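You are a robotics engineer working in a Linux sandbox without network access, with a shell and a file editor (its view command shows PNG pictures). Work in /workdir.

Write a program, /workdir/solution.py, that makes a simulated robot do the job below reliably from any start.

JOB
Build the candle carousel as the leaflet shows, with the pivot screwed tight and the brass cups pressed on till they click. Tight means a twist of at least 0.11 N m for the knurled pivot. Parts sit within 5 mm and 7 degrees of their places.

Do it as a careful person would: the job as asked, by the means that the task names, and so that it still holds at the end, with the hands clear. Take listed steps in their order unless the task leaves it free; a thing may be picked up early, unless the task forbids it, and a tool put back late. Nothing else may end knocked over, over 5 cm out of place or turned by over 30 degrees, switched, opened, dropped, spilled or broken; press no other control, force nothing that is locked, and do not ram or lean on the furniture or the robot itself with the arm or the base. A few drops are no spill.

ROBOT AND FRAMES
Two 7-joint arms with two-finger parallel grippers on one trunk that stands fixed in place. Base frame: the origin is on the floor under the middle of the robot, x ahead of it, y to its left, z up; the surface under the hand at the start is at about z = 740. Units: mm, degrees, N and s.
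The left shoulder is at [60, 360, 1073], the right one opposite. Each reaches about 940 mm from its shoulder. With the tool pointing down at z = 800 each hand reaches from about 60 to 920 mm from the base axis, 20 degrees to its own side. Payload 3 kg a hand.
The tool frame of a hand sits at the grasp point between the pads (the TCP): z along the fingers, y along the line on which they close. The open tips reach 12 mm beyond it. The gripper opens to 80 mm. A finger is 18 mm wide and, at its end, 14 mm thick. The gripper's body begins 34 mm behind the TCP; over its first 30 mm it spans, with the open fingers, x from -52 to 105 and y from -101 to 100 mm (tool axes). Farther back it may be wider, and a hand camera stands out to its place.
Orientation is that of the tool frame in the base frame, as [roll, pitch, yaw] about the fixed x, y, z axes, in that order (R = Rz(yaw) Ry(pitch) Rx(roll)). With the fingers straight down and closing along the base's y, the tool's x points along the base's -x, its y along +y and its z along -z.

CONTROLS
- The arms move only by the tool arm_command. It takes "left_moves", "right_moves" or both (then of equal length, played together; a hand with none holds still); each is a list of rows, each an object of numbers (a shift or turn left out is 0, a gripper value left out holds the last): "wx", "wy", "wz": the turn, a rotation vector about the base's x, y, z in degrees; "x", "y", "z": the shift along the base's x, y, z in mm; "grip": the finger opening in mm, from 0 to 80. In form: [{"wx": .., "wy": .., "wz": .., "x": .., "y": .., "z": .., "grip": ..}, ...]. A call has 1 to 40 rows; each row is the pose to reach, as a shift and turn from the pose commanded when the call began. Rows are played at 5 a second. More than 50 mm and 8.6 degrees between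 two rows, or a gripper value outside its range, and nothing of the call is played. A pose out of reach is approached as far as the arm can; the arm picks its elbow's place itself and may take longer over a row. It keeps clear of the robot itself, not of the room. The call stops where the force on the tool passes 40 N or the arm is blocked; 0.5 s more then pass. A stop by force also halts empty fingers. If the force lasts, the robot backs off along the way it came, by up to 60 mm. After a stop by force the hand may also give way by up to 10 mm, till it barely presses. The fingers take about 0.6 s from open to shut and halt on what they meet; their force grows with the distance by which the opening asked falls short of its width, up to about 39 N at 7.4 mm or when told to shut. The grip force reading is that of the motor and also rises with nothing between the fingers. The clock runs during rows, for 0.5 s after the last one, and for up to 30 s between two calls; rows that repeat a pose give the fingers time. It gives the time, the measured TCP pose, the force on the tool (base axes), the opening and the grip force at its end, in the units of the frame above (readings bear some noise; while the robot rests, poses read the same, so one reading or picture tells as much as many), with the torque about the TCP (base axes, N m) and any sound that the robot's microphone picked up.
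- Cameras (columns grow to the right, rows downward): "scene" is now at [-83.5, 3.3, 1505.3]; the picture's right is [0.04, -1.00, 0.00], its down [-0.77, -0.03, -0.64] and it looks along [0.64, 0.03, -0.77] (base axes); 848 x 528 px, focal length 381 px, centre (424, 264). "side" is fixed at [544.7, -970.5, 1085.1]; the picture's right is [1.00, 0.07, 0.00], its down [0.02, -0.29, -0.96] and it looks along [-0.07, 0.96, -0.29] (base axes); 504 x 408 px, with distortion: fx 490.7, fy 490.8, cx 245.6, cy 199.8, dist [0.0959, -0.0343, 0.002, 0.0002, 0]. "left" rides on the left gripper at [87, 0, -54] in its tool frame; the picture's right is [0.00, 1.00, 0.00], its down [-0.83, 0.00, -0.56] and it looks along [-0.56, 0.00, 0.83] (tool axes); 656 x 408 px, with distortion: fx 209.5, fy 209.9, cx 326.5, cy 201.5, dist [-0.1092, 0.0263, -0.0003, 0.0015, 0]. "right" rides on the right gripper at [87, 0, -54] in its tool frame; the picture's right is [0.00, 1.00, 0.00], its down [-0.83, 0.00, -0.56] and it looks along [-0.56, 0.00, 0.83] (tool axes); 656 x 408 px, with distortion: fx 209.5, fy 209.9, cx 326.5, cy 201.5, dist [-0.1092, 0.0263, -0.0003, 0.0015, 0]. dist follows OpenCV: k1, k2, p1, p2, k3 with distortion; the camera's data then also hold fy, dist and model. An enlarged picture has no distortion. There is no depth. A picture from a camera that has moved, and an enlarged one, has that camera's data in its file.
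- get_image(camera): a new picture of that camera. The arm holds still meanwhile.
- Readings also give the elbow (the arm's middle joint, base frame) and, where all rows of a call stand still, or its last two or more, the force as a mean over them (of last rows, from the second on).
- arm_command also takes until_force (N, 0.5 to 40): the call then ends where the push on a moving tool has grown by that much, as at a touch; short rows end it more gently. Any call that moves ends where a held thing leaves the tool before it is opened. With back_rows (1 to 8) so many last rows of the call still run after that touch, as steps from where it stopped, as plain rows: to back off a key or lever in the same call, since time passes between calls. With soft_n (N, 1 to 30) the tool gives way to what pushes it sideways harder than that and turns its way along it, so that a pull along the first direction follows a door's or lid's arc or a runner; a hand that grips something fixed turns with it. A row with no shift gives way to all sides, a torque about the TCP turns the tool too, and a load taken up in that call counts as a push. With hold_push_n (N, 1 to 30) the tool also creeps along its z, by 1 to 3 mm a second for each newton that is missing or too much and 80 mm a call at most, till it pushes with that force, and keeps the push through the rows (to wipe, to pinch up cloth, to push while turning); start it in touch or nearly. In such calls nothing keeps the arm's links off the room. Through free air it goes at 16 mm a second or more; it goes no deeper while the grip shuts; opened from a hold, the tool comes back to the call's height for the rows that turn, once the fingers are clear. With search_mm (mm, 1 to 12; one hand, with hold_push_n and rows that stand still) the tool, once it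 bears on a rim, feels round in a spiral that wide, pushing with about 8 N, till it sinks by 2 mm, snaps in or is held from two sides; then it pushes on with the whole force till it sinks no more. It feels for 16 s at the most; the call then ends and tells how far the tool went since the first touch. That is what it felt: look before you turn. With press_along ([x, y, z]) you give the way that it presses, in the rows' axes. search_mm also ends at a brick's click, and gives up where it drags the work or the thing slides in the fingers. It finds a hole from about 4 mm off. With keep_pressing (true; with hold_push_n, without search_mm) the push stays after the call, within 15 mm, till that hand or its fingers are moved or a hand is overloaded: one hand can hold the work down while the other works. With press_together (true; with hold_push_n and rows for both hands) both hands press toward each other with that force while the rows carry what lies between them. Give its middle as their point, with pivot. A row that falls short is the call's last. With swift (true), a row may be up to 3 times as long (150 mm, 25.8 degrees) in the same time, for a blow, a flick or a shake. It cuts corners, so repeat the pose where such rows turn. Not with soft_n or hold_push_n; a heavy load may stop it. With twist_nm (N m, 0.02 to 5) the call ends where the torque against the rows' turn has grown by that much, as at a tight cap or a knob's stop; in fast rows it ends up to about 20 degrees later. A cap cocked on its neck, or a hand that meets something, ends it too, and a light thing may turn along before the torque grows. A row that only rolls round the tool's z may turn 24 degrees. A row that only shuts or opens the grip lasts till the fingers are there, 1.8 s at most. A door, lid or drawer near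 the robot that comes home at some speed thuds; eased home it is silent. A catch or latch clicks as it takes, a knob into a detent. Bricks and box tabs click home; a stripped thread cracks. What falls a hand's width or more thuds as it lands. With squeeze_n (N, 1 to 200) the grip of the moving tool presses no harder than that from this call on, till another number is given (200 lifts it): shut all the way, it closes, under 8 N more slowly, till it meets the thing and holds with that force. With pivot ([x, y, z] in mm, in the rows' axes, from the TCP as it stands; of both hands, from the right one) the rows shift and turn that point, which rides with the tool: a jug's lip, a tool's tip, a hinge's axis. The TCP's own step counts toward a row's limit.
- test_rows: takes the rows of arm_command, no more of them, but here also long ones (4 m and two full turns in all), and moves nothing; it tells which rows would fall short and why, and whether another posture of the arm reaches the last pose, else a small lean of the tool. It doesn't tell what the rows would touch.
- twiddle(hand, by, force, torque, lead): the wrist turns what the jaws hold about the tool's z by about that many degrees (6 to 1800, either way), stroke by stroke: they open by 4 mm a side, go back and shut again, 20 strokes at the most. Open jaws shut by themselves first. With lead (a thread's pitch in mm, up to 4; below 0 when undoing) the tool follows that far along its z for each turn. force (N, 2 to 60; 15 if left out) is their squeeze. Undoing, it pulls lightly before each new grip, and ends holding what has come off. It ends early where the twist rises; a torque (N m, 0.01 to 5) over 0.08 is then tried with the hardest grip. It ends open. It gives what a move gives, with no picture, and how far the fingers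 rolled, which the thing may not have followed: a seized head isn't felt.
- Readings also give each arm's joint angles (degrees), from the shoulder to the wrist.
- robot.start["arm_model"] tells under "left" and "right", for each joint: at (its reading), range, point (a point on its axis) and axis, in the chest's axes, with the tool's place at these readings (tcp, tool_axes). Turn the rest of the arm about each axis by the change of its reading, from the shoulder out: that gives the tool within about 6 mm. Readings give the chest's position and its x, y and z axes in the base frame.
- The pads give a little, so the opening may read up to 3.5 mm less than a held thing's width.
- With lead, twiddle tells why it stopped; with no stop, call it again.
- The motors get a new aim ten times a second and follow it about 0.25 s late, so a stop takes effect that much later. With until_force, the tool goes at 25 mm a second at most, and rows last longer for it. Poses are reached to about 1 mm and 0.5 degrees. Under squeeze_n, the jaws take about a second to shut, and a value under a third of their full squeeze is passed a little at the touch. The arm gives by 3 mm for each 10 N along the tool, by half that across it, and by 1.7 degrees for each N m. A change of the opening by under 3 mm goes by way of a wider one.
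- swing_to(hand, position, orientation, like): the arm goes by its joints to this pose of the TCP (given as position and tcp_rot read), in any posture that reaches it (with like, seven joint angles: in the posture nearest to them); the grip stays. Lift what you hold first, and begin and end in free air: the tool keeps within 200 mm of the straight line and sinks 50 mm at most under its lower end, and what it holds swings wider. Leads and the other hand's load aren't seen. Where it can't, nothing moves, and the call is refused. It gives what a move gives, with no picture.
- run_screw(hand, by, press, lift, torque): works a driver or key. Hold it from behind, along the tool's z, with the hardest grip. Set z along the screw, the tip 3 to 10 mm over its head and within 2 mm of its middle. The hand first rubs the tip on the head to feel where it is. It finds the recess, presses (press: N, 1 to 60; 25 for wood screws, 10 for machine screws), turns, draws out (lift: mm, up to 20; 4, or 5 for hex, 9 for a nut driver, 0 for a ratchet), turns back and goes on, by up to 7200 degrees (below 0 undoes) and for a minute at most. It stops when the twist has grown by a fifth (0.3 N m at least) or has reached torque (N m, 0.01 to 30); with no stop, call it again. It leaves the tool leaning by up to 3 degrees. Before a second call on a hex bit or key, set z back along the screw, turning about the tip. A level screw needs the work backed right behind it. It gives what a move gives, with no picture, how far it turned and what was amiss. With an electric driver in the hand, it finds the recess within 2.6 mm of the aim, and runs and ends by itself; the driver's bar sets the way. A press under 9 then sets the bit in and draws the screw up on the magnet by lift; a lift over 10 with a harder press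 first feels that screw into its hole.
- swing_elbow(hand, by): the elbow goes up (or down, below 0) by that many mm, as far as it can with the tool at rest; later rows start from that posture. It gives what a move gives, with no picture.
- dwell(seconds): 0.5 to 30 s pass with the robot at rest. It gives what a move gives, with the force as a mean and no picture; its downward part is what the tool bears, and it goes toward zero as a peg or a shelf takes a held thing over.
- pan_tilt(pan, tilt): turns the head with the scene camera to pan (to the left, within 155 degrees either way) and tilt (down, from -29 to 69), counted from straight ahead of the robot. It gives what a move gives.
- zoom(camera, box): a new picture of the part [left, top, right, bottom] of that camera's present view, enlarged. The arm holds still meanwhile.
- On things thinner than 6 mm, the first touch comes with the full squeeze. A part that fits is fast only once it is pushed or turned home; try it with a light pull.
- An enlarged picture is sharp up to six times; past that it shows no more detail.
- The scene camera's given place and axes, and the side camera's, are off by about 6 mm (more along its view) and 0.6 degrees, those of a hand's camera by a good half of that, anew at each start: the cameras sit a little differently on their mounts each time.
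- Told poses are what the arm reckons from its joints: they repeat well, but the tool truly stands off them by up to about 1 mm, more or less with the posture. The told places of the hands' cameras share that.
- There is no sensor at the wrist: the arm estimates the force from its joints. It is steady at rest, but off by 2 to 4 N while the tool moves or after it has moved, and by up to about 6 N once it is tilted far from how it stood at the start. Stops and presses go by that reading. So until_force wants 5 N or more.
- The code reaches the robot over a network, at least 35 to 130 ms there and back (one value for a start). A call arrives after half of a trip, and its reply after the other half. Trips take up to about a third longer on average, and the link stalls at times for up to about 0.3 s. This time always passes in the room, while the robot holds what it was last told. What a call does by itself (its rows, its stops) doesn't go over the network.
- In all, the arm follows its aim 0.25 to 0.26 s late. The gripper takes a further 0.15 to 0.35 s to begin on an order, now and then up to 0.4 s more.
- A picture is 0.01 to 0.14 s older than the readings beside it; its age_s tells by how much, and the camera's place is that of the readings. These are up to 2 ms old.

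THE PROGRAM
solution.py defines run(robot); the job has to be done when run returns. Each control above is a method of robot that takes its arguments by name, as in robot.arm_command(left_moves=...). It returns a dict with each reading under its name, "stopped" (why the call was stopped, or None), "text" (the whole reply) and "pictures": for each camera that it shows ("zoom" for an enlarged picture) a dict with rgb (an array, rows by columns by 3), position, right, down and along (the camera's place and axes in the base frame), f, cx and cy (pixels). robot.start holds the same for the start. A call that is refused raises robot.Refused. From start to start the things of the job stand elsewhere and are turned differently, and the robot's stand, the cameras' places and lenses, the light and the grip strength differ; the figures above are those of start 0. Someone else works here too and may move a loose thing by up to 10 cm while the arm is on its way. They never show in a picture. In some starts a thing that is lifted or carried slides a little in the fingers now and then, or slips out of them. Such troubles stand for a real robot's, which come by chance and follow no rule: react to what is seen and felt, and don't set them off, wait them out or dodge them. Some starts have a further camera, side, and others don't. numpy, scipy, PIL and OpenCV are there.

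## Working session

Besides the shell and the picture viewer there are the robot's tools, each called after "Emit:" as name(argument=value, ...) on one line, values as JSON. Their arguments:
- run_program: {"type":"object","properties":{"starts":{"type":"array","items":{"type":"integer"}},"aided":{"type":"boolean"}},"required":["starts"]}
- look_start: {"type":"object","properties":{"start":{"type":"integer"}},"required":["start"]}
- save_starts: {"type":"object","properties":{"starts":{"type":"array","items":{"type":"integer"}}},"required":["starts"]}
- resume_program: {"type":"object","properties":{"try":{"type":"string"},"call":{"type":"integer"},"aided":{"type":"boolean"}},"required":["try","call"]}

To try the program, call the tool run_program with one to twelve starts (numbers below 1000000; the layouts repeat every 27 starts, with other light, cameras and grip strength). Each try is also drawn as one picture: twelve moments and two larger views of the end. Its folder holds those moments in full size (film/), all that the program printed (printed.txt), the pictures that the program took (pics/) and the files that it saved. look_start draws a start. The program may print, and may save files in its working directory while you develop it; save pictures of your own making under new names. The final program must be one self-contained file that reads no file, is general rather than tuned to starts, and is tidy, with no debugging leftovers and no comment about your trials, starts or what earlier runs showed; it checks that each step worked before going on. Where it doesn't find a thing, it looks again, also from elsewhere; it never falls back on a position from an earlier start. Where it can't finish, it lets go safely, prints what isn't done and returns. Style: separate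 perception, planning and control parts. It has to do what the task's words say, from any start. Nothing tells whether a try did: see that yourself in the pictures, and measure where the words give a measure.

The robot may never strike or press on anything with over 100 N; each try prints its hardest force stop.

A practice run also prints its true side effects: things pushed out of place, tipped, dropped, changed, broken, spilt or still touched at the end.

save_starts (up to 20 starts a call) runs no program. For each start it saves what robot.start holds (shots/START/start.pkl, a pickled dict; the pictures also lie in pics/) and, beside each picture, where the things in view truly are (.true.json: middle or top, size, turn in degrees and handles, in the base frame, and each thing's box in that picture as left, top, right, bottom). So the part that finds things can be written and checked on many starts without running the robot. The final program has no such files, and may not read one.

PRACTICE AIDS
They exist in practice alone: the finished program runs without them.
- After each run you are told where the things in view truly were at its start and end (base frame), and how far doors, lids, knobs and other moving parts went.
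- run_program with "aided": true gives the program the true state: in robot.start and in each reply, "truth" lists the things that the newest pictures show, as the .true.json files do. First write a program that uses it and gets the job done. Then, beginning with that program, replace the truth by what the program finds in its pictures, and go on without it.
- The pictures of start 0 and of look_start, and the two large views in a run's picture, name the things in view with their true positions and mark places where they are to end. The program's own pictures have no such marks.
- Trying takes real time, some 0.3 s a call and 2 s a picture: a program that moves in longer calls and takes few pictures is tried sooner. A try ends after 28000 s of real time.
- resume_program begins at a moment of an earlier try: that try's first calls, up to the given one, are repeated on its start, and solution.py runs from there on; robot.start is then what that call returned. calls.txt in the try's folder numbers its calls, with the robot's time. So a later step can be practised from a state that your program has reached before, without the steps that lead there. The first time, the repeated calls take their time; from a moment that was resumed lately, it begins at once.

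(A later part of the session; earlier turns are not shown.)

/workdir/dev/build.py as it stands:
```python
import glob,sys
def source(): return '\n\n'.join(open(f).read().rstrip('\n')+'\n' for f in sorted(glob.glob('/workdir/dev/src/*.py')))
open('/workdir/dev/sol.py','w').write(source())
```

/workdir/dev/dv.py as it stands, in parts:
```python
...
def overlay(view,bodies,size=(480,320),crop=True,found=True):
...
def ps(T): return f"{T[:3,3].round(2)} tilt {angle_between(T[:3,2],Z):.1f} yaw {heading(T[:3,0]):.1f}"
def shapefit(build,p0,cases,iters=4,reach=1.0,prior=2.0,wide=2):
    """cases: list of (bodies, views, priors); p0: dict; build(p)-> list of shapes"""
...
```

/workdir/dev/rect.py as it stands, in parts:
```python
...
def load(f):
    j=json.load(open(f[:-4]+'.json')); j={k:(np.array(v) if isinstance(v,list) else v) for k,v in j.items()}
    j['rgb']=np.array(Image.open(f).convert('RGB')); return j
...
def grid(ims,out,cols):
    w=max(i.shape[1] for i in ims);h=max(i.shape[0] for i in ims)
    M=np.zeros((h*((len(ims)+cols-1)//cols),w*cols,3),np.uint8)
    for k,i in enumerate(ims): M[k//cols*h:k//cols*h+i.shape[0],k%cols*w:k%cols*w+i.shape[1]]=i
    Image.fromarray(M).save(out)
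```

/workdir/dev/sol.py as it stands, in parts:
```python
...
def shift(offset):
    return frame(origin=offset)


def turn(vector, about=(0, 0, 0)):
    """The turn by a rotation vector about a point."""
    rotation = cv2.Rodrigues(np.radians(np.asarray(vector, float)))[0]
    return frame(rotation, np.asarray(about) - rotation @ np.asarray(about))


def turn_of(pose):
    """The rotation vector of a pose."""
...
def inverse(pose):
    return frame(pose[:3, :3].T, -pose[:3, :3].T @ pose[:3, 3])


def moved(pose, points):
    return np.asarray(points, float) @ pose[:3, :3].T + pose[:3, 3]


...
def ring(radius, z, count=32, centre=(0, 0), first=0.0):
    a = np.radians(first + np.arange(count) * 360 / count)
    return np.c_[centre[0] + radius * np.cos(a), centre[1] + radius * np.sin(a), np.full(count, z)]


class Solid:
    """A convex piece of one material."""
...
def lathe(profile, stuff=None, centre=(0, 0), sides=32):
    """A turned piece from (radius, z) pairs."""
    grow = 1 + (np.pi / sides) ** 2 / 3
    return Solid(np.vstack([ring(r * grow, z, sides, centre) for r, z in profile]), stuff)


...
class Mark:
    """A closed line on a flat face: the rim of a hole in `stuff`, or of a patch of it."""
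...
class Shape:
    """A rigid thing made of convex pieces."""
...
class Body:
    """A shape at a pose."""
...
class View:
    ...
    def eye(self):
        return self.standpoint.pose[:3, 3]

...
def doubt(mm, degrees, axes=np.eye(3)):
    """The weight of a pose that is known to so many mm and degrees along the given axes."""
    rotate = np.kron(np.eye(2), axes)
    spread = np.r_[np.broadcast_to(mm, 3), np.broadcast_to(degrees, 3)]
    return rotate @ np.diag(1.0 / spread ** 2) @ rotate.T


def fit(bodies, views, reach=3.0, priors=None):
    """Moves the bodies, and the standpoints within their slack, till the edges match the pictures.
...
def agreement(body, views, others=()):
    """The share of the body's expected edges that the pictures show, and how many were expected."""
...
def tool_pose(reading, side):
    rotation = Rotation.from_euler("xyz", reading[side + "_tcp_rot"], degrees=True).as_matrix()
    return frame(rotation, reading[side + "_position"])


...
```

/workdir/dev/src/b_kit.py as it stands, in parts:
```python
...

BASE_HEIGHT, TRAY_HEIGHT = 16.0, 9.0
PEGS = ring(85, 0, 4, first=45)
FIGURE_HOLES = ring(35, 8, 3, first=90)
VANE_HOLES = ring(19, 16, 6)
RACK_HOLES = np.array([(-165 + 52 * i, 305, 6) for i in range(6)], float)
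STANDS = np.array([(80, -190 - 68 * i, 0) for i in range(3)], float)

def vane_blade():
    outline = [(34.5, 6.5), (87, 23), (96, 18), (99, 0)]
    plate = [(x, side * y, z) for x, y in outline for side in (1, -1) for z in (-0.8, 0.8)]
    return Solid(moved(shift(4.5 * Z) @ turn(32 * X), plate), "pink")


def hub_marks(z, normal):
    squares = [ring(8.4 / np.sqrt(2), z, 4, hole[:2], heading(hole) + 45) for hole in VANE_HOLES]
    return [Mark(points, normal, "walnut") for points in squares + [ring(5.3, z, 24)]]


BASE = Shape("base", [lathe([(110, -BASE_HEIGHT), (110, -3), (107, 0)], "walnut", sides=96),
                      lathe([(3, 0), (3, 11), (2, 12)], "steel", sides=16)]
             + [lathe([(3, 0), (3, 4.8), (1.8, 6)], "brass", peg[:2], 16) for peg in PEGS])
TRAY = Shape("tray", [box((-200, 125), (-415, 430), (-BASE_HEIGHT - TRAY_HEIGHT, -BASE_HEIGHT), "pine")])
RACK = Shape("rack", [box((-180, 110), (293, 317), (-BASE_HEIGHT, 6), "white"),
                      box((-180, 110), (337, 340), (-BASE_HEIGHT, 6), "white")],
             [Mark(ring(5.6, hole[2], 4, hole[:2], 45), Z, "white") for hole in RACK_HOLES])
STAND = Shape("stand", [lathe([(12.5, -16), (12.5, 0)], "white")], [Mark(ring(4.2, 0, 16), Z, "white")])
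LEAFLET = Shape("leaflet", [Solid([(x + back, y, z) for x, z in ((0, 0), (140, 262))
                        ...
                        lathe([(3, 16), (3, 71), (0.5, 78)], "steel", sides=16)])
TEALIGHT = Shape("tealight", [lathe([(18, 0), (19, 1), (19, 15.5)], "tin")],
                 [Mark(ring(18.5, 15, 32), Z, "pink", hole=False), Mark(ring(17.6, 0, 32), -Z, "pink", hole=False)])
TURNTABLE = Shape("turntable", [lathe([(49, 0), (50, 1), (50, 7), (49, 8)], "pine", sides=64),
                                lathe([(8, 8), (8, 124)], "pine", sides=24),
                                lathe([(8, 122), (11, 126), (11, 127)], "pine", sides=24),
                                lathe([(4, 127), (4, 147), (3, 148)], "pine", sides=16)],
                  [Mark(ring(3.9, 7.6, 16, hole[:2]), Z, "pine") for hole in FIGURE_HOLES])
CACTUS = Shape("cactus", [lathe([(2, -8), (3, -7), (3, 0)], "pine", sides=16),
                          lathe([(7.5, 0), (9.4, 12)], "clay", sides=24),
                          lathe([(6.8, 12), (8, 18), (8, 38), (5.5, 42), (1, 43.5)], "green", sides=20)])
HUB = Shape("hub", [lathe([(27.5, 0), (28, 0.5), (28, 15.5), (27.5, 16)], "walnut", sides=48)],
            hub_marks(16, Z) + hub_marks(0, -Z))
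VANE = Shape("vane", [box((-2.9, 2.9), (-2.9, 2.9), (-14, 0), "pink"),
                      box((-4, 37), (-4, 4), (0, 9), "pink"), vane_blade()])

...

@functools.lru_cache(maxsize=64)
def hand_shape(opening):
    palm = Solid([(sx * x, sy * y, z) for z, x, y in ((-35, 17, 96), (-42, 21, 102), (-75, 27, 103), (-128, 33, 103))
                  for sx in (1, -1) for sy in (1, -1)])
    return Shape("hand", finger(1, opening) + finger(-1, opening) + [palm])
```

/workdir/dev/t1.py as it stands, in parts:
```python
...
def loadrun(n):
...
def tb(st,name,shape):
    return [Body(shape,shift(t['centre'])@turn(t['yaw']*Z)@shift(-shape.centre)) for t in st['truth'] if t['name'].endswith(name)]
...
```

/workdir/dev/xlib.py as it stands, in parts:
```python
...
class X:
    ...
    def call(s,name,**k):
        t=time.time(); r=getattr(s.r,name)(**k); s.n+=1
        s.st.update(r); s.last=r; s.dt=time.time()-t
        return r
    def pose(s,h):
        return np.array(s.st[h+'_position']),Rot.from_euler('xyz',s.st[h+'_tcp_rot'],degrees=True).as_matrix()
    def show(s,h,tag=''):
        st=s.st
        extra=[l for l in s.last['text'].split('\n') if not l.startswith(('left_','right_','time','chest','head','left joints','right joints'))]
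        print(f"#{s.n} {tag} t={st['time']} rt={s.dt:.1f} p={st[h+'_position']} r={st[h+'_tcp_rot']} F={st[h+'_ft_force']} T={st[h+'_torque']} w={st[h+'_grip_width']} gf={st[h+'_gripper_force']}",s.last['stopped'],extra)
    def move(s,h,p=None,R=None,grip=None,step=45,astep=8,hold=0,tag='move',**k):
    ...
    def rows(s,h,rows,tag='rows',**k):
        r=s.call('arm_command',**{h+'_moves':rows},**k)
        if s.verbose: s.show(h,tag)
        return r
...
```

View /workdir/v/a.png

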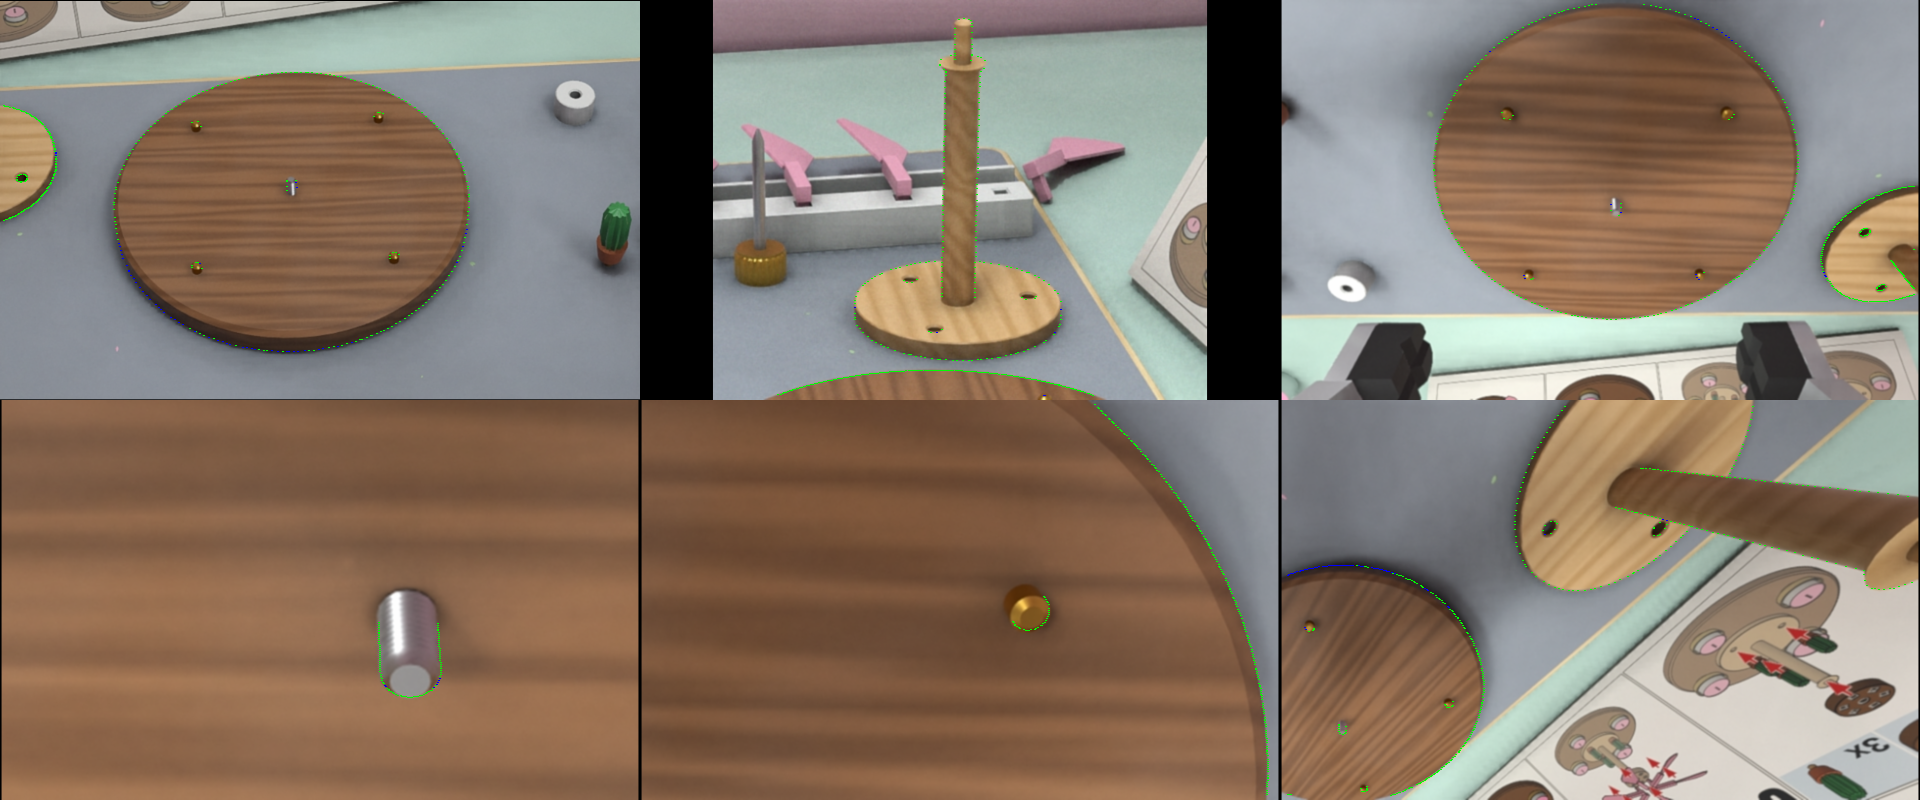

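```bash
cd /workdir/dev && python3 - <<'E'
import re
s=open('src/b_kit.py').read()
for a,b in [("= 16.0, 9.0","= 18.0, 9.0"),("ring(85, 0, 4","ring(83, 0, 4"),("ring(35, 8, 3","ring(35, 9, 3"),("8.4 / np","8.1 / np"),("ring(5.3,","ring(5.1,"),
("[(110, -BASE_HEIGHT), (110, -3), (107, 0)]","[(108.5, -BASE_HEIGHT), (109.9, -16.5), (109.9, -3), (106.9, 0)]"),("(3, 11), (2, 12)","(3, 10.5), (1.9, 11.6)"),
("[(3, 0), (3, 4.8), (1.8, 6)]","[(2.9, 0), (2.9, 4.2), (1.6, 5.5)]"),("[(49, 0), (50, 1), (50, 7), (49, 8)]","[(49.3, 0), (50, 0.7), (50, 8.2), (49.3, 9)]"),
("[(8, 8), (8, 124)]","[(7.9, 9), (7.9, 124)]"),("[(8, 122), (11, 126), (11, 127)]","[(7.9, 123.6), (10.9, 127.5), (10.9, 128)]"),("[(4, 127), (4, 147), (3, 148)]","[(3.95, 128), (3.95, 146.8), (2.7, 148)]"),
("ring(3.9, 7.6,","ring(3.4, 8.1,"),("[(27.5, 0), (28, 0.5), (28, 15.5), (27.5, 16)]","[(27.2, 0), (28, 0.8), (28, 15.2), (27.2, 16)]")]:
    assert a in s,a; s=s.replace(a,b)
open('src/b_kit.py','w').write(s)
E
python3 build.py; cat > t3.py <<'E'
from t1 import *
out={}
for n in(10,11,23):
    st,V=loadrun(n)
    tt=tb(st,'turntable',TURNTABLE)[0]; base=Body(BASE,shift(tt.pose[:3,3]+[-50,-200,18]))
    use=[v for v in V if v.tag in('base','tt','stud','peg')]
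    for v in use: v.standpoint.slack=(10,1)
    fit([tt,base],[v for v in use if v.tag in('base','tt')],12,[doubt(.01,.01)]*2)
    fit([tt,base],use,1,[doubt(.01,.01)]*2)
    for c in('left','right','scene','side'):
        vs=[v for v in use if v.tag=='base' and v.cam==c]; Ds=[inverse(v.told)@v.standpoint.pose for v in vs]
        if len(vs)==1: out[n,c]=(Ds[0],np.zeros(3)); continue
        A=np.vstack([np.c_[np.eye(3),v.told[:3,:3].T] for v in vs]+[np.c_[np.zeros((3,3)),.3*np.eye(3)]]); b=np.concatenate([D[:3,3] for D in Ds]+[np.zeros(3)])
        x=np.linalg.lstsq(A,b)[0]; C=shift(x[:3])@turn(np.mean([turn_of(D) for D in Ds],0)); out[n,c]=(C,x[3:])
        M=inverse(tool_pose(vs[0].l['st'],c))@vs[0].told@C
        print(n,c,x,np.abs(A@x-b)[:-3].max().round(2),M[:3,3])
pickle.dump(out,open('cal.pkl','wb'))
E
python3 t3.py; cat >> t1.py <<'E'
def calrun(n):
    st,V=loadrun(n); cal=pickle.load(open('cal.pkl','rb'))
    for v in V:
        C,d=cal[n,v.cam]; v.standpoint.pose=shift(d*(0 if 'finger' in v.tag else 1))@v.told@C; v.standpoint.slack=(.5,.05)
    return st,V
E
cat > t4.py <<'E'
from t1 import *
from types import SimpleNamespace as NS
def hand(p,opening):
    def fg(side):
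        def piece(stuff,*levels): return Solid([(sign*half,side*(opening/2+y),z) for z,half,*ys in levels for y in ys for sign in(1,-1)],stuff)
        return [piece("rubber",(p.z0,p.w,p.y0,p.y1),(p.z1,p.w,p.y0,p.y1),(p.z2,p.w2,p.y0,p.y1),(p.z3,5,p.y0,p.y1)),
                piece("grey",(p.z0,p.w,p.y1,p.y2),(p.z1,p.w,p.y1,p.y2),(p.z2,p.w2,p.y1,p.y2),(p.z3,5,p.y1,p.y2)),
                piece('grey',(p.z0,p.w,p.a0,p.a1),(p.zk,p.wk,p.b0,p.b1)),piece('grey',(p.zk,p.wk,p.b0,p.b1),(-42,p.wk,p.b0,p.b1)),piece(None,(p.zk+3,10.5,p.b0-3,p.b0+3),(-31,10.5,8,p.b0+3),(-42,10.5,8,p.b0+3))]
    return Shape(f'hand{opening}',fg(1)+fg(-1)+[hand_shape(0).solids[-1]])
p0=dict(z0=-9,w=9,y0=0,y1=9.2,z1=5,z2=7.8,w2=7.8,z3=9,y2=14,a0=6,a1=14.5,zk=-26,wk=10.5,b0=17,b1=27)
cases=[];ws=set()
for n in(10,11,23):
    st,V=calrun(n)
    for c in('left','right'):
        vs=[v for v in V if v.cam==c and 'finger' in v.tag]
        for k in range(3):
            g=vs[3*k:3*k+3]; w=g[0].l['st'][c+'_grip_width']; ws.add(w)
            for v in g: v.screens=[]
            cases.append(([Body(hand(NS(**p0),w),tool_pose(g[0].l['st'],c))],g,[doubt(.01,.01)]))
    del V
shapefit(lambda p:[hand(p,w) for w in ws],p0,cases,7,wide=4)
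print(ws,[round(float(agreement(b[0],g)[0]),2) for b,g,_ in cases])
grid([overlay(v,b,(640,400),False) for b,g,_ in cases[3:6] for v in g],'../v/a.png',3)
E
time python3 t4.py
```

```text
10 left [ 0.1  -0.92  0.5   0.79 -0.02 -0.64] 0.57 [ 87.79   0.   -52.42]
10 right [-3.86 -1.05 -8.11 -1.15  0.59  0.64] 0.29 [ 91.02  -3.97 -59.45]
11 left [ 2.62  5.09 -1.78 -0.12 -0.53 -0.99] 0.55 [ 83.58   3.28 -57.14]
11 right [-0.51 -0.52 -2.49 -0.04  1.71 -0.05] 0.34 [ 88.75  -1.75 -55.17]
23 left [ 4.83 -0.15 -8.99 -0.28 -0.23 -0.34] 0.51 [ 91.18   5.42 -60.39]
23 right [-1.33  3.06  3.33  1.34  0.83  0.5 ] 0.32 [ 83.4   -2.58 -51.96]
z0=-7.63(0.11)  w=8.86(0.03)  y0=0.06(0.01)  y1=8.76(0.09)  z1=0.17(1.01)  z2=9.62(0.11)  w2=8.50(0.05)  z3=11.81(0.11)  y2=14.27(0.03)  a0=5.35(0.07)  a1=16.68(0.05)  zk=-23.11(0.11)  wk=10.47(0.08)  b0=15.90(0.11)  b1=25.25(0.06)
{40.0, 9.9, 40.1, 10.1, 10.0, 79.9, 80.0, 80.1} [0.77, 0.71, 0.71, 0.72, 0.71, 0.74, 0.66, 0.71, 0.71, 0.71, 0.62, 0.72, 0.7, 0.69, 0.75, 0.73, 0.62, 0.72]
real	0m18.342s
user	0m17.970s
sys	0m0.365s
```

View /workdir/v/a.png

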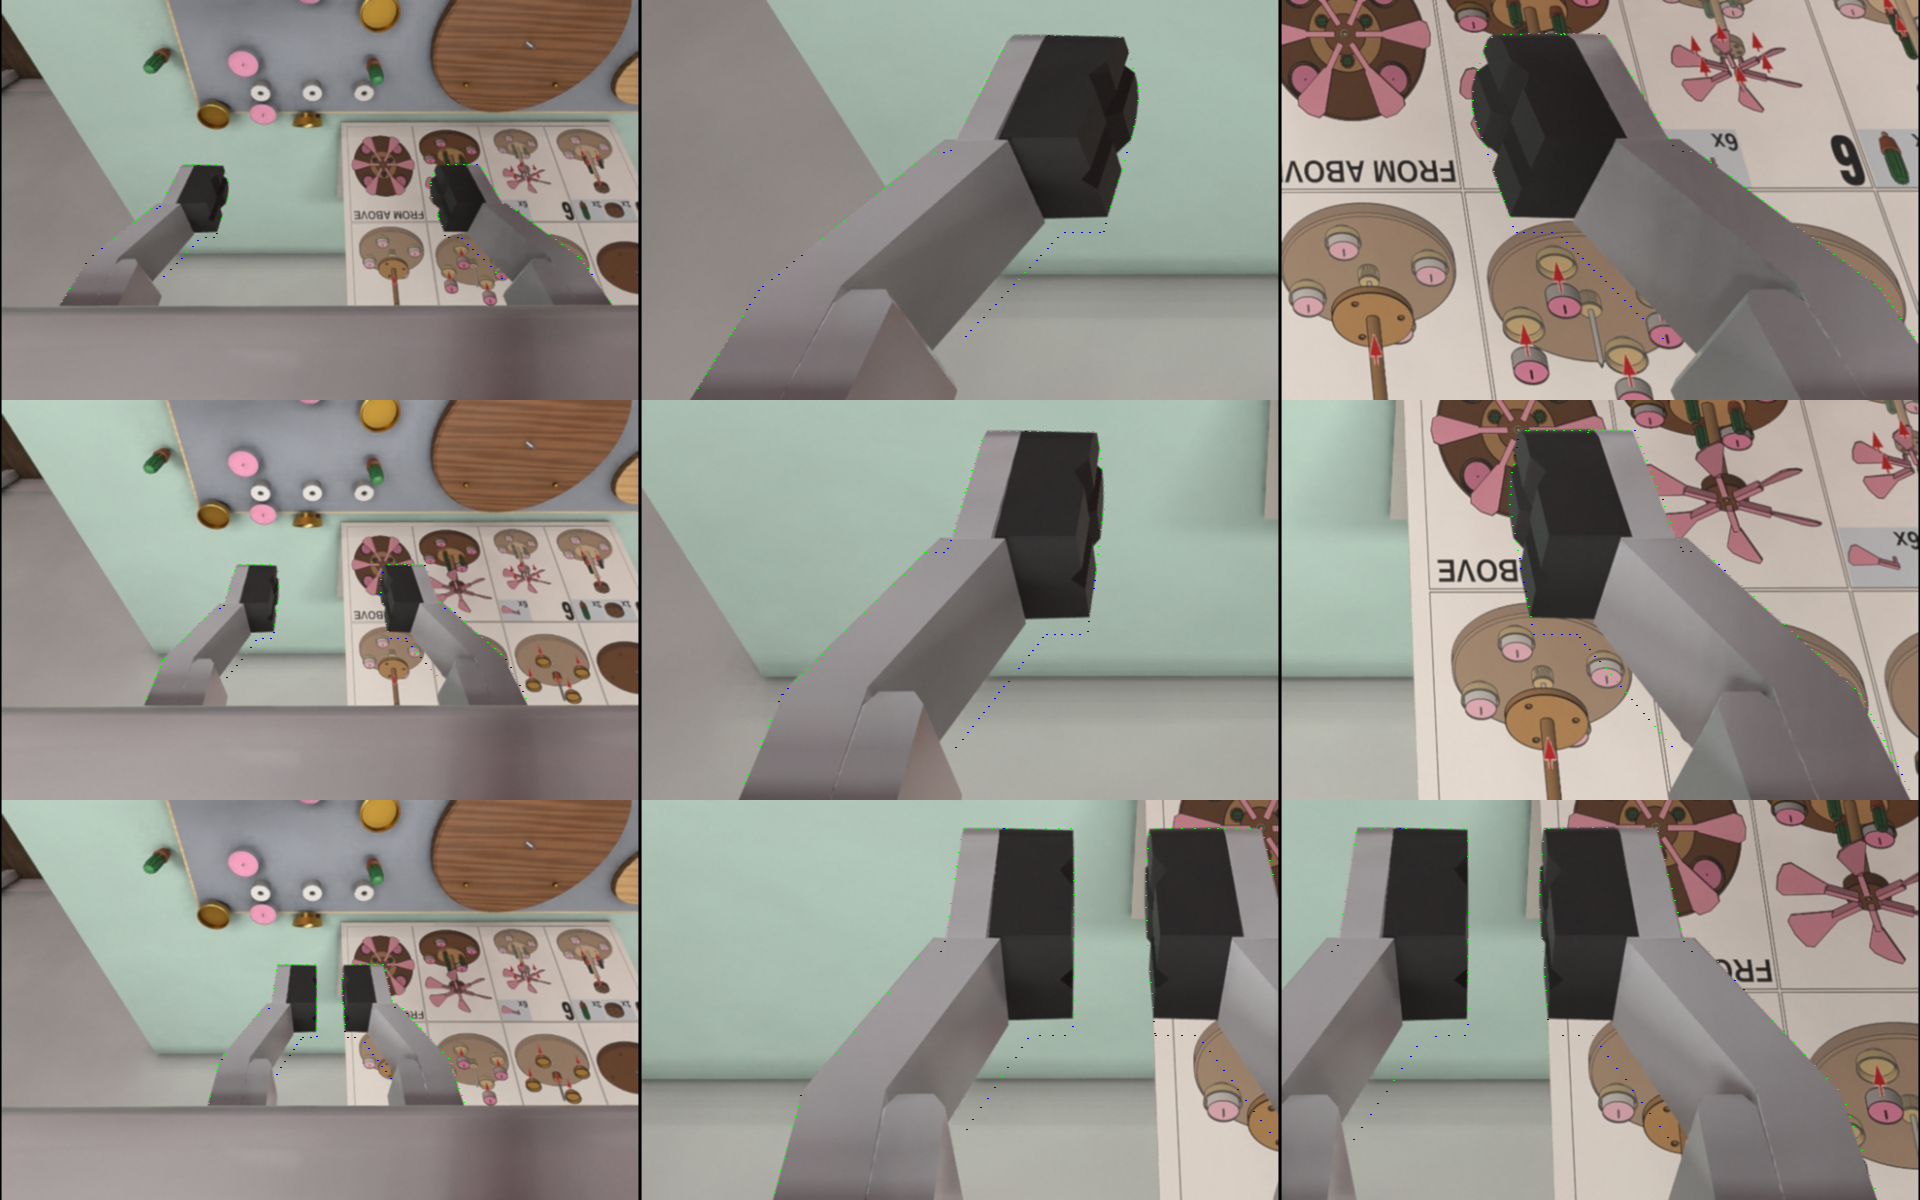

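```bash
cd /workdir/dev && sed -i 's/^p0=dict.*/p0=dict(z0=-5.3,w=9,y0=0,y1=9.2,z1=8,z2=10.8,w2=7.8,z3=12,y2=14.2,a0=7.5,a1=15.7,zk=-22,wk=10.5,b0=17,b1=25.3)/' t4.py && python3 t4.py && cp ../v/a.png ../v/b.png; cat > t5.py <<'E'
from t1 import *
def build(p):
    outline=[(p.x0,p.w0),(p.x1,p.w1),(p.x2,p.w2),(p.x3,0)]
    plate=[(x,s*y,z) for x,y in outline for s in(1,-1) for z in(-p.bt,p.bt)]
    return [Shape("vane",[box((-p.pw,p.pw),(-p.pw,p.pw),(-p.pl,0),"pink"),box((p.a0,p.a1),(-p.aw,p.aw),(0,p.ah),"pink"),Solid(moved(shift(p.bz*Z)@turn(p.tw*X),plate),'pink')]),
      Shape("rack",[box((p.r0,p.r1),(p.ry0,p.ry1),(-18,p.rh),"white"),box((p.r0,p.r1),(p.sy0,p.sy1),(-18,p.sh),"white")],[Mark(ring(p.rs,p.rh,4,(-165+52*i,p.hy),45),Z,"white") for i in range(6)]),
      Shape("stand",[lathe([(p.sr,-p.sH),(p.sr,-.7),(p.sr-.7,0)],"white")],[Mark(ring(p.so,0,16),Z,"white")]),
      Shape("tray",[box((p.t0,p.t1),(p.t2,p.t3),(-27,-18),"pine")]),
      Shape("cactus",[lathe([(2,-8),(3,-7),(3,0)],"pine",sides=16),lathe([(p.k0,0),(p.k1,p.kh)],"clay",sides=24),lathe([(6.8,p.kh),(p.g0,18),(p.g0,p.gz),(p.g1,42),(1,43.5)],"green",sides=20)]),
      Shape("tealight",[lathe([(18,0),(p.tr,1),(p.tr,p.th)],"tin")],[Mark(ring(p.wr,p.wz,32),Z,"pink",hole=False)])]
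p0=dict(x0=34.5,w0=6.5,x1=87,w1=23,x2=96,w2=18,x3=99,bt=.8,pw=2.9,pl=14,a0=-4,a1=37,aw=4,ah=9,bz=4.5,tw=32,r0=-180,r1=110,ry0=293,ry1=317,rh=4,sy0=337,sy1=340,sh=4,rs=5.6,hy=305,sr=12.5,sH=16,so=3.5,t0=-195,t1=120,t2=-405,t3=410,k0=7.5,k1=9.4,kh=12,g0=8,gz=38,g1=5.5,tr=19,th=15.5,wr=18.5,wz=15)
from types import SimpleNamespace as NS
S={s.name:s for s in build(NS(**p0))}
cases=[]
for n in(10,11,23):
    st,V=calrun(n)
    tt=tb(st,'turntable',TURNTABLE)[0]; B=shift(tt.pose[:3,3]+[-50,-200,18])
    use=[v for v in V if v.tag in('vane','rack')]
    vanes=[]
    rack=Body(S['rack'],B)
    for t in st['truth']:
        if t['name']=='pink vane':
            best=[]
            for roll in ([0] if t['tilt']<5 else [-t['tilt'],t['tilt']]):
              for pitch in(0,8):
                b=Body(S['vane'],shift(t['centre'])@turn(t['yaw']*Z)@turn(pitch*Y)@turn(roll*X)@shift(-VANE.centre)); fit([b],use,4); best.append((agreement(b,use,[rack]),b))
            a,b=max(best,key=lambda x:x[0][0]); print(t['centre'],t['yaw'],t['tilt'],b.centre,Rotation.from_matrix(b.pose[:3,:3]).as_euler('xyz',degrees=True),round(a[0],2),a[1])
            if a[0]>.45: vanes.append(b)
    tray=Body(S['tray'],B)
    cases.append((vanes+[rack,tray],use,[doubt(30,40)]*len(vanes)+[doubt(.01,.01)]*2))
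    use=[v for v in V if v.tag in('figure','hold','tealight')]
    bs=[b for b,t in zip(tb(st,'figure',S['cactus'])+tb(st,'tealight',S['tealight']),[t for t in st['truth'] if t['name'][-4:] in('gure','ight')]) if t['tilt']==0]
    sts=[Body(S['stand'],B@shift(s-2*Z)) for s in STANDS]
    for b in sts: fit([b],use,4,[doubt(3,.1)])
    cases.append((bs+sts+[Body(S['tray'],B)],use,[doubt([1,1,.3],.1)]*len(bs)+[doubt(3,.1)]*3+[doubt(.01,.01)]))
    del V
shapefit(build,p0,cases,6,reach=1.5,wide=3,prior=3)
print([ps(b.pose) for b in sts])
grid([overlay(c[1][i],c[0],(640,400),False) for c,ii in((cases[0],(0,1,2,4,5)),(cases[1],(0,1,2,4))) for i in ii],'../v/a.png',3)
E
time python3 t5.py
```

```text
z0=-5.52(0.12)  w=8.69(0.02)  y0=0.07(0.01)  y1=9.23(0.07)  z1=8.63(0.18)  z2=10.73(0.15)  w2=7.52(0.12)  z3=12.01(0.12)  y2=14.40(0.02)  a0=7.65(0.02)  a1=15.65(0.03)  zk=-22.50(0.12)  wk=10.35(0.05)  b0=17.54(0.05)  b1=25.32(0.05)
{40.0, 9.9, 40.1, 10.1, 10.0, 79.9, 80.0, 80.1} [0.94, 0.92, 0.96, 0.92, 0.9, 0.98, 0.87, 0.83, 0.93, 0.93, 0.85, 0.94, 0.91, 0.87, 0.97, 0.95, 0.85, 0.95]
[377.0, -8.0, 751.0] -75.0 29 [377.73  -9.53 750.44] [-28.69   4.79 -74.72] 0.71 475
[387.0, 258.0, 755.0] -89.0 11 [386.49 258.17 752.75] [  0.68  10.3  -89.5 ] 0.84 909
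[522.0, 292.0, 771.0] 90.0 3 [523.07 293.51 769.72] [-2.29  2.5  90.2 ] 0.9 1277
[574.0, 292.0, 771.0] 90.0 3 [576.91 294.55 767.54] [-3.2   2.24 90.54] 0.93 1626
[659.0, 365.0, 751.0] 41.0 37 [665.58 370.73 744.74] [-35.77  12.87  41.2 ] 0.8 1295
[756.0, 280.0, 746.0] 98.0 31 [763.79 283.31 740.82] [-32.55   9.46  97.68] 0.8 736
[360.0, 244.0, 748.0] 74.0 42 [358.28 244.88 745.04] [-49.69   5.82  74.36] 0.71 855
[470.0, 292.0, 771.0] 90.0 3 [470.96 295.61 766.51] [-2.69  2.83 90.11] 0.92 1450
[522.0, 292.0, 771.0] 90.0 3 [523.78 294.98 767.4 ] [-2.85  2.63 90.28] 0.94 1691
[574.0, 292.0, 771.0] 90.0 3 [575.66 293.9  769.12] [-3.02  2.56 90.46] 0.95 1353
[746.0, 331.0, 746.0] -87.0 31 [751.01 332.98 742.96] [-37.45   9.32 -86.98] 0.83 953
[678.0, 292.0, 771.0] 90.0 3 [683.56 295.53 766.59] [-3.92  2.38 90.94] 0.96 1061
[376.0, 372.0, 752.0] 77.0 84 [374.83 373.76 749.11] [-87.96  -8.81  76.88] 0.83 1055
[470.0, 342.0, 771.0] 90.0 3 [471.31 345.73 766.11] [-2.69  2.44 90.05] 0.94 1543
[522.0, 342.0, 771.0] 90.0 3 [523.2  343.88 769.13] [-2.37  2.33 90.35] 0.93 1822
[574.0, 342.0, 771.0] 90.0 3 [575.85 343.7  769.04] [-2.95  2.15 90.65] 0.95 1675
[626.0, 342.0, 771.0] 90.0 3 [628.73 343.88 768.73] [-3.43  2.1  90.96] 0.95 1295
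[739.0, 395.0, 746.0] 55.0 31 [743.69 398.62 742.62] [-30.85   9.15  55.39] 0.74 860
x0=34.27(0.05)  w0=6.04(0.02)  x1=86.13(0.04)  w1=21.92(0.01)  x2=95.05(0.03)  w2=16.93(0.03)  x3=98.03(0.04)  bt=0.86(0.01)  pw=2.81(0.01)  pl=14.06(0.04)  a0=-4.81(0.03)  a1=36.74(0.03)  aw=3.89(0.01)  ah=8.50(0.02)  bz=4.26(0.02)  tw=27.93(0.07)  r0=-179.89(0.03)  r1=110.45(0.07)  ry0=293.67(0.17)  ry1=317.59(0.17)  rh=3.28(0.04)  sy0=338.23(0.17)  sy1=337.80(0.17)  sh=9.67(0.07)  rs=5.00(0.02)  hy=305.27(0.17)  sr=13.00(0.01)  sH=15.94(0.06)  so=3.56(0.02)  t0=-194.57(0.04)  t1=124.74(0.06)  t2=-405.52(0.18)  t3=409.87(0.19)  k0=7.26(0.02)  k1=9.48(0.01)  kh=12.39(0.05)  g0=8.26(0.01)  gz=36.68(0.06)  g1=6.33(0.02)  tr=18.81(0.01)  th=15.89(0.01)  wr=18.72(0.01)  wz=16.10(0.01)
['[ 658.08 -199.91  765.62] tilt 0.0 yaw 0.0', '[ 658.03 -269.72  766.23] tilt 0.1 yaw -0.0', '[ 657.9  -339.83  766.35] tilt 0.1 yaw -0.0']
real	1m5.045s
user	1m1.926s
sys	0m0.773s
```

View /workdir/v/a.png

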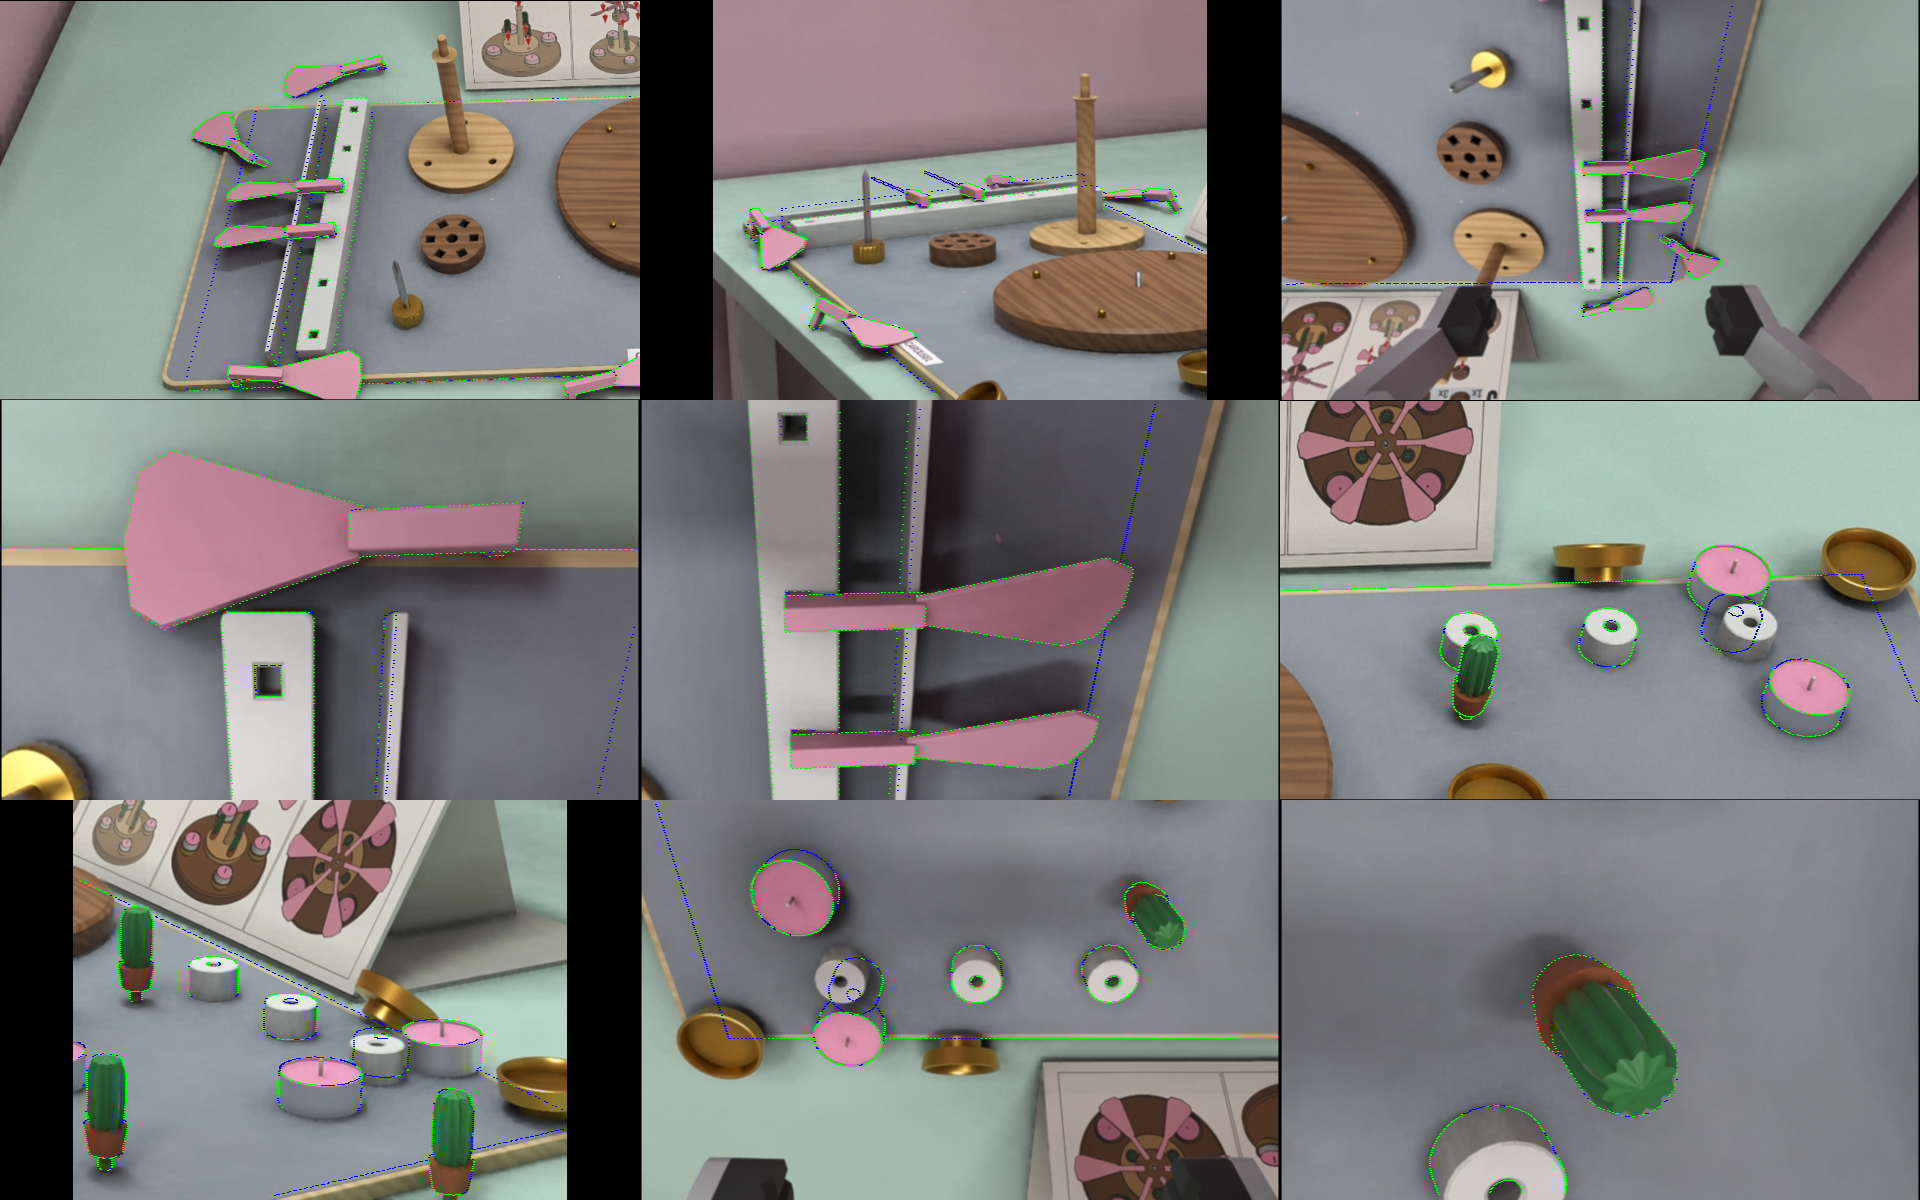

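```bash
cd /workdir/dev && python3 - <<'E'
s=open('src/b_kit.py').read()
for a,b in [("305, 6) for","305.3, 3.6) for"),("(80, -190 - 68 * i, 0)","(75, -190 - 70 * i, -2)"),("[(34.5, 6.5), (87, 23), (96, 18), (99, 0)]","[(34.2, 6), (86.1, 21.95), (95, 16.95), (98, 0)]"),
("(-0.8, 0.8)","(-0.85, 0.85)"),("shift(4.5 * Z) @ turn(32 * X)","shift(4.25 * Z) @ turn(28 * X)"),("(-200, 125), (-415, 430)","(-195, 125), (-430, 430)"),
("(293, 317), (-BASE_HEIGHT, 6)","(293.5, 317.4), (-BASE_HEIGHT, 3.6)"),("(337, 340), (-BASE_HEIGHT, 6)","(337, 341), (-BASE_HEIGHT, 3.6)"),("ring(5.6,","ring(5,"),
("[(12.5, -16), (12.5, 0)]","[(13, -16), (13, -0.7), (12.3, 0)]"),("ring(4.2, 0, 16)","ring(3.55, 0, 16)"),("ring(18.5, 15, 32)","ring(18.7, 15.8, 32)"),("(19, 1), (19, 15.5)","(18.9, 1), (18.9, 15.7)"),
("[(7.5, 0), (9.4, 12)]","[(7.35, 0), (9.45, 12.2)]"),("[(6.8, 12), (8, 18), (8, 38), (5.5, 42), (1, 43.5)]","[(6.9, 12), (8.25, 18), (8.25, 36.7), (6.3, 42), (1, 43.5)]"),
("(-2.9, 2.9), (-2.9, 2.9)","(-2.8, 2.8), (-2.8, 2.8)"),("(-4, 37), (-4, 4), (0, 9)","(-4.8, 36.8), (-3.9, 3.9), (0, 8.5)")]:
    assert a in s,a; s=s.replace(a,b)
i=s.index('    return [piece("rubber"'); j=s.index('@functools')
s=s[:i]+'''    tip = (-5.5, 8.7), (8.6, 8.7), (10.7, 7.5), (12, 5)
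    return [piece("rubber", *[(*level, 0.05, 9.2) for level in tip]),
            piece("grey", *[(*level, 9.2, 14.4) for level in tip]),
            piece("grey", (-5.5, 8.7, 7.65, 15.65), (-22.5, 10.35, 17.55, 25.3)),
            piece("grey", (-22.5, 10.35, 17.55, 25.3), (-42, 10.35, 17.55, 25.3)),
            piece(None, (-19.5, 10.5, 14.5, 20.5), (-31, 10.5, 8, 20.5), (-42, 10.5, 8, 20.5))]


'''+s[j:]
open('src/b_kit.py','w').write(s)
E
python3 build.py; cd ..; cat > solution.py <<'E'
import sys; sys.path.insert(0,'/workdir/dev')
import xlib
from dv import *
def run(robot):
    x=xlib.X(robot); x.verbose=False; h='right'
    cmd=x.pose(h)[0].copy()
    def rep(tag): print(tag,x.st['time'],(x.pose(h)[0]-cmd),x.st[h+'_ft_force'],x.last['stopped'] or '')
    def go(d,n=1,hold=0,**k):
        d=np.array(d,float); cmd[:]+=d
        x.rows(h,[dict(zip('xyz',(d*min(1,(i+1)/n)).tolist())) for i in range(n+hold)],**k); rep(f'go{d}h{hold}')
    def dw(s): x.call('dwell',seconds=s); rep(' dw')
    go([-80,30,-200],5); dw(.5);dw(.5);dw(1);dw(3)
    go([0,0,0]);go([0,0,0],hold=4)
    go([.3,0,0]);go([.3,0,0]);dw(1);go([0,-.5,0]);go([0,-.5,0],hold=3);dw(1)
    go([0,40,-80],3,hold=4);dw(1)
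    go([0,0,-20],5);dw(1)
    go([0,0,-30],15,until_force=5); print(x.last['text'].split('chest position')[0].split('right_elbow')[1], x.last['text'].split('head pan')[1]); print(x.pose(h)[0]); dw(1); go([0,0,0],hold=2); go([0,0,-1]); go([0,0,-1]); go([0,0,10]);dw(1)
E
```

```text
(no output)
```

Emit:
run_program(starts=[0], aided=true)

```text
start 0: the program ran to its end; ended at 35 s after 24 calls; force stops 1, the hardest at 40 N; side effects: none; picture: runs/008_start0/film.png
truly, at the start (base frame, mm): carousel turntable middle [629.0, 271.0, 823.0], turned 89.0 degrees; wooden cactus figure middle [718.0, -319.0, 766.0], turned 122.0 degrees; wooden cactus figure middle [537.0, -305.0, 775.0], turned -7.0 degrees; wooden cactus figure middle [658.0, -150.0, 783.0], turned 128.0 degrees; round pink tealight middle [450.0, -197.0, 757.0], turned -55.0 degrees; round pink tealight middle [680.0, -377.0, 757.0], turned 76.0 degrees; round pink tealight middle [568.0, -262.0, 757.0], turned -89.0 degrees; round pink tealight middle [587.0, -354.0, 757.0], turned -26.0 degrees; vane hub middle [518.0, 240.0, 757.0], turned -90.0 degrees; pink vane middle [418.0, 392.0, 771.0], turned 90.0 degrees; pink vane middle [470.0, 392.0, 771.0], turned 90.0 degrees; pink vane middle [522.0, 392.0, 771.0], turned 90.0 degrees; pink vane middle [574.0, 392.0, 771.0], turned 90.0 degrees; pink vane middle [626.0, 392.0, 771.0], turned 90.0 degrees; pink vane middle [739.0, 360.0, 747.0], turned -109.0 degrees; knurled pivot middle [454.0, 291.0, 788.0], turned 131.0 degrees
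truly, at the end (base frame, mm): carousel turntable middle [629.0, 271.0, 823.0], turned 89.0 degrees; wooden cactus figure middle [718.0, -319.0, 766.0], turned 122.0 degrees; wooden cactus figure middle [537.0, -305.0, 775.0], turned -7.0 degrees; wooden cactus figure middle [658.0, -150.0, 783.0], turned 128.0 degrees; round pink tealight middle [450.0, -197.0, 757.0], turned -55.0 degrees; round pink tealight middle [680.0, -377.0, 757.0], turned 76.0 degrees; round pink tealight middle [568.0, -262.0, 757.0], turned -89.0 degrees; round pink tealight middle [587.0, -354.0, 757.0], turned -26.0 degrees; vane hub middle [518.0, 240.0, 757.0], turned -90.0 degrees; pink vane middle [418.0, 392.0, 771.0], turned 90.0 degrees; pink vane middle [470.0, 392.0, 771.0], turned 90.0 degrees; pink vane middle [522.0, 392.0, 771.0], turned 90.0 degrees; pink vane middle [574.0, 392.0, 771.0], turned 90.0 degrees; pink vane middle [626.0, 392.0, 771.0], turned 90.0 degrees; pink vane middle [739.0, 360.0, 747.0], turned -108.0 degrees; knurled pivot middle [454.0, 291.0, 788.0], turned 131.0 degrees
go[ -80.   30. -200.]h0 1.6 [-0.4  0.6 -0.2] [0.6, 0.8, -0.4] 
 dw 2.7 [-0.3  0.2 -0.1] [0.2, 1.4, -1.0] 
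 dw 3.8 [-0.3  0.1 -0.1] [0.4, 1.3, -0.8] 
 dw 5.4 [-0.3  0.1 -0.1] [0.3, 1.5, -0.6] 
 dw 9.0 [-0.3  0.2 -0.1] [0.2, 1.8, -0.7] 
go[0. 0. 0.]h0 9.8 [-0.3  0.1 -0.1] [0.3, 1.9, -1.0] 
go[0. 0. 0.]h4 11.5 [-0.3  0.1 -0.1] [0.2, 1.7, -1.2] 
go[0.3 0.  0. ]h0 12.3 [-0.6  0.1 -0.1] [0.2, 1.6, -0.7] 
go[0.3 0.  0. ]h0 13.1 [ 0.3  0.  -0.2] [-0.3, 1.3, -0.9] 
 dw 14.7 [ 0.2  0.  -0.2] [0.2, 0.9, -0.4] 
go[ 0.  -0.5  0. ]h0 15.6 [ 0.3 -0.3 -0.2] [0.9, 1.3, -0.8] 
go[ 0.  -0.5  0. ]h3 16.9 [ 0.3  0.3 -0.2] [0.9, 1.1, -0.8] 
 dw 18.6 [ 0.3  0.3 -0.2] [1.2, 1.0, -0.8] 
go[  0.  40. -80.]h4 20.6 [-0.1  0.3 -0.3] [-1.0, 0.7, -0.3] 
 dw 22.2 [-0.1  0.3 -0.3] [-1.2, 1.0, -0.1] 
go[  0.   0. -20.]h0 23.8 [-0.4 -0.4 -0.2] [0.9, 0.6, 0.3] 
 dw 25.4 [-0.4 -0.3  0. ] [0.7, 0.6, 0.4] 
go[  0.   0. -30.]h0 28.1 [ 0.1  0.2 12.2] [0.9, 0.5, 0.0] stopped in row 11 (right hand): the force on the tool passed its limit at 40 N (the readings are from after the stop); the commanded pose is now the measured one
: [249.1, -244.1, 1312.0]
right joints allow a turn about the tool's z of: [130.0, -290.0]
 , tilt: [2.4, 50.2]
stops so far: 1, the hardest at 40 N
stopped in row 11 (right hand): the force on the tool passed its limit at 40 N (the readings are from after the stop); the commanded pose is now the measured one
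[461.4 -65.2 761.5]
 dw 29.7 [ 0.2  0.2 12.2] [1.1, -0.1, 0.2] 
go[0. 0. 0.]h2 30.9 [ 0.2  0.2 12.2] [0.9, 0.0, 0.3] 
go[ 0.  0. -1.]h0 31.7 [ 0.2  0.3 13.2] [0.3, -0.4, 3.0] 
go[ 0.  0. -1.]h0 32.5 [ 0.2  0.3 14.2] [-0.5, -1.0, 5.6] 
go[ 0.  0. 10.]h0 33.3 [-0.   0.  11.9] [0.9, 0.6, -2.5] 
 dw 34.9 [ 0.1  0.2 12.2] [0.6, 0.6, -1.6]
```

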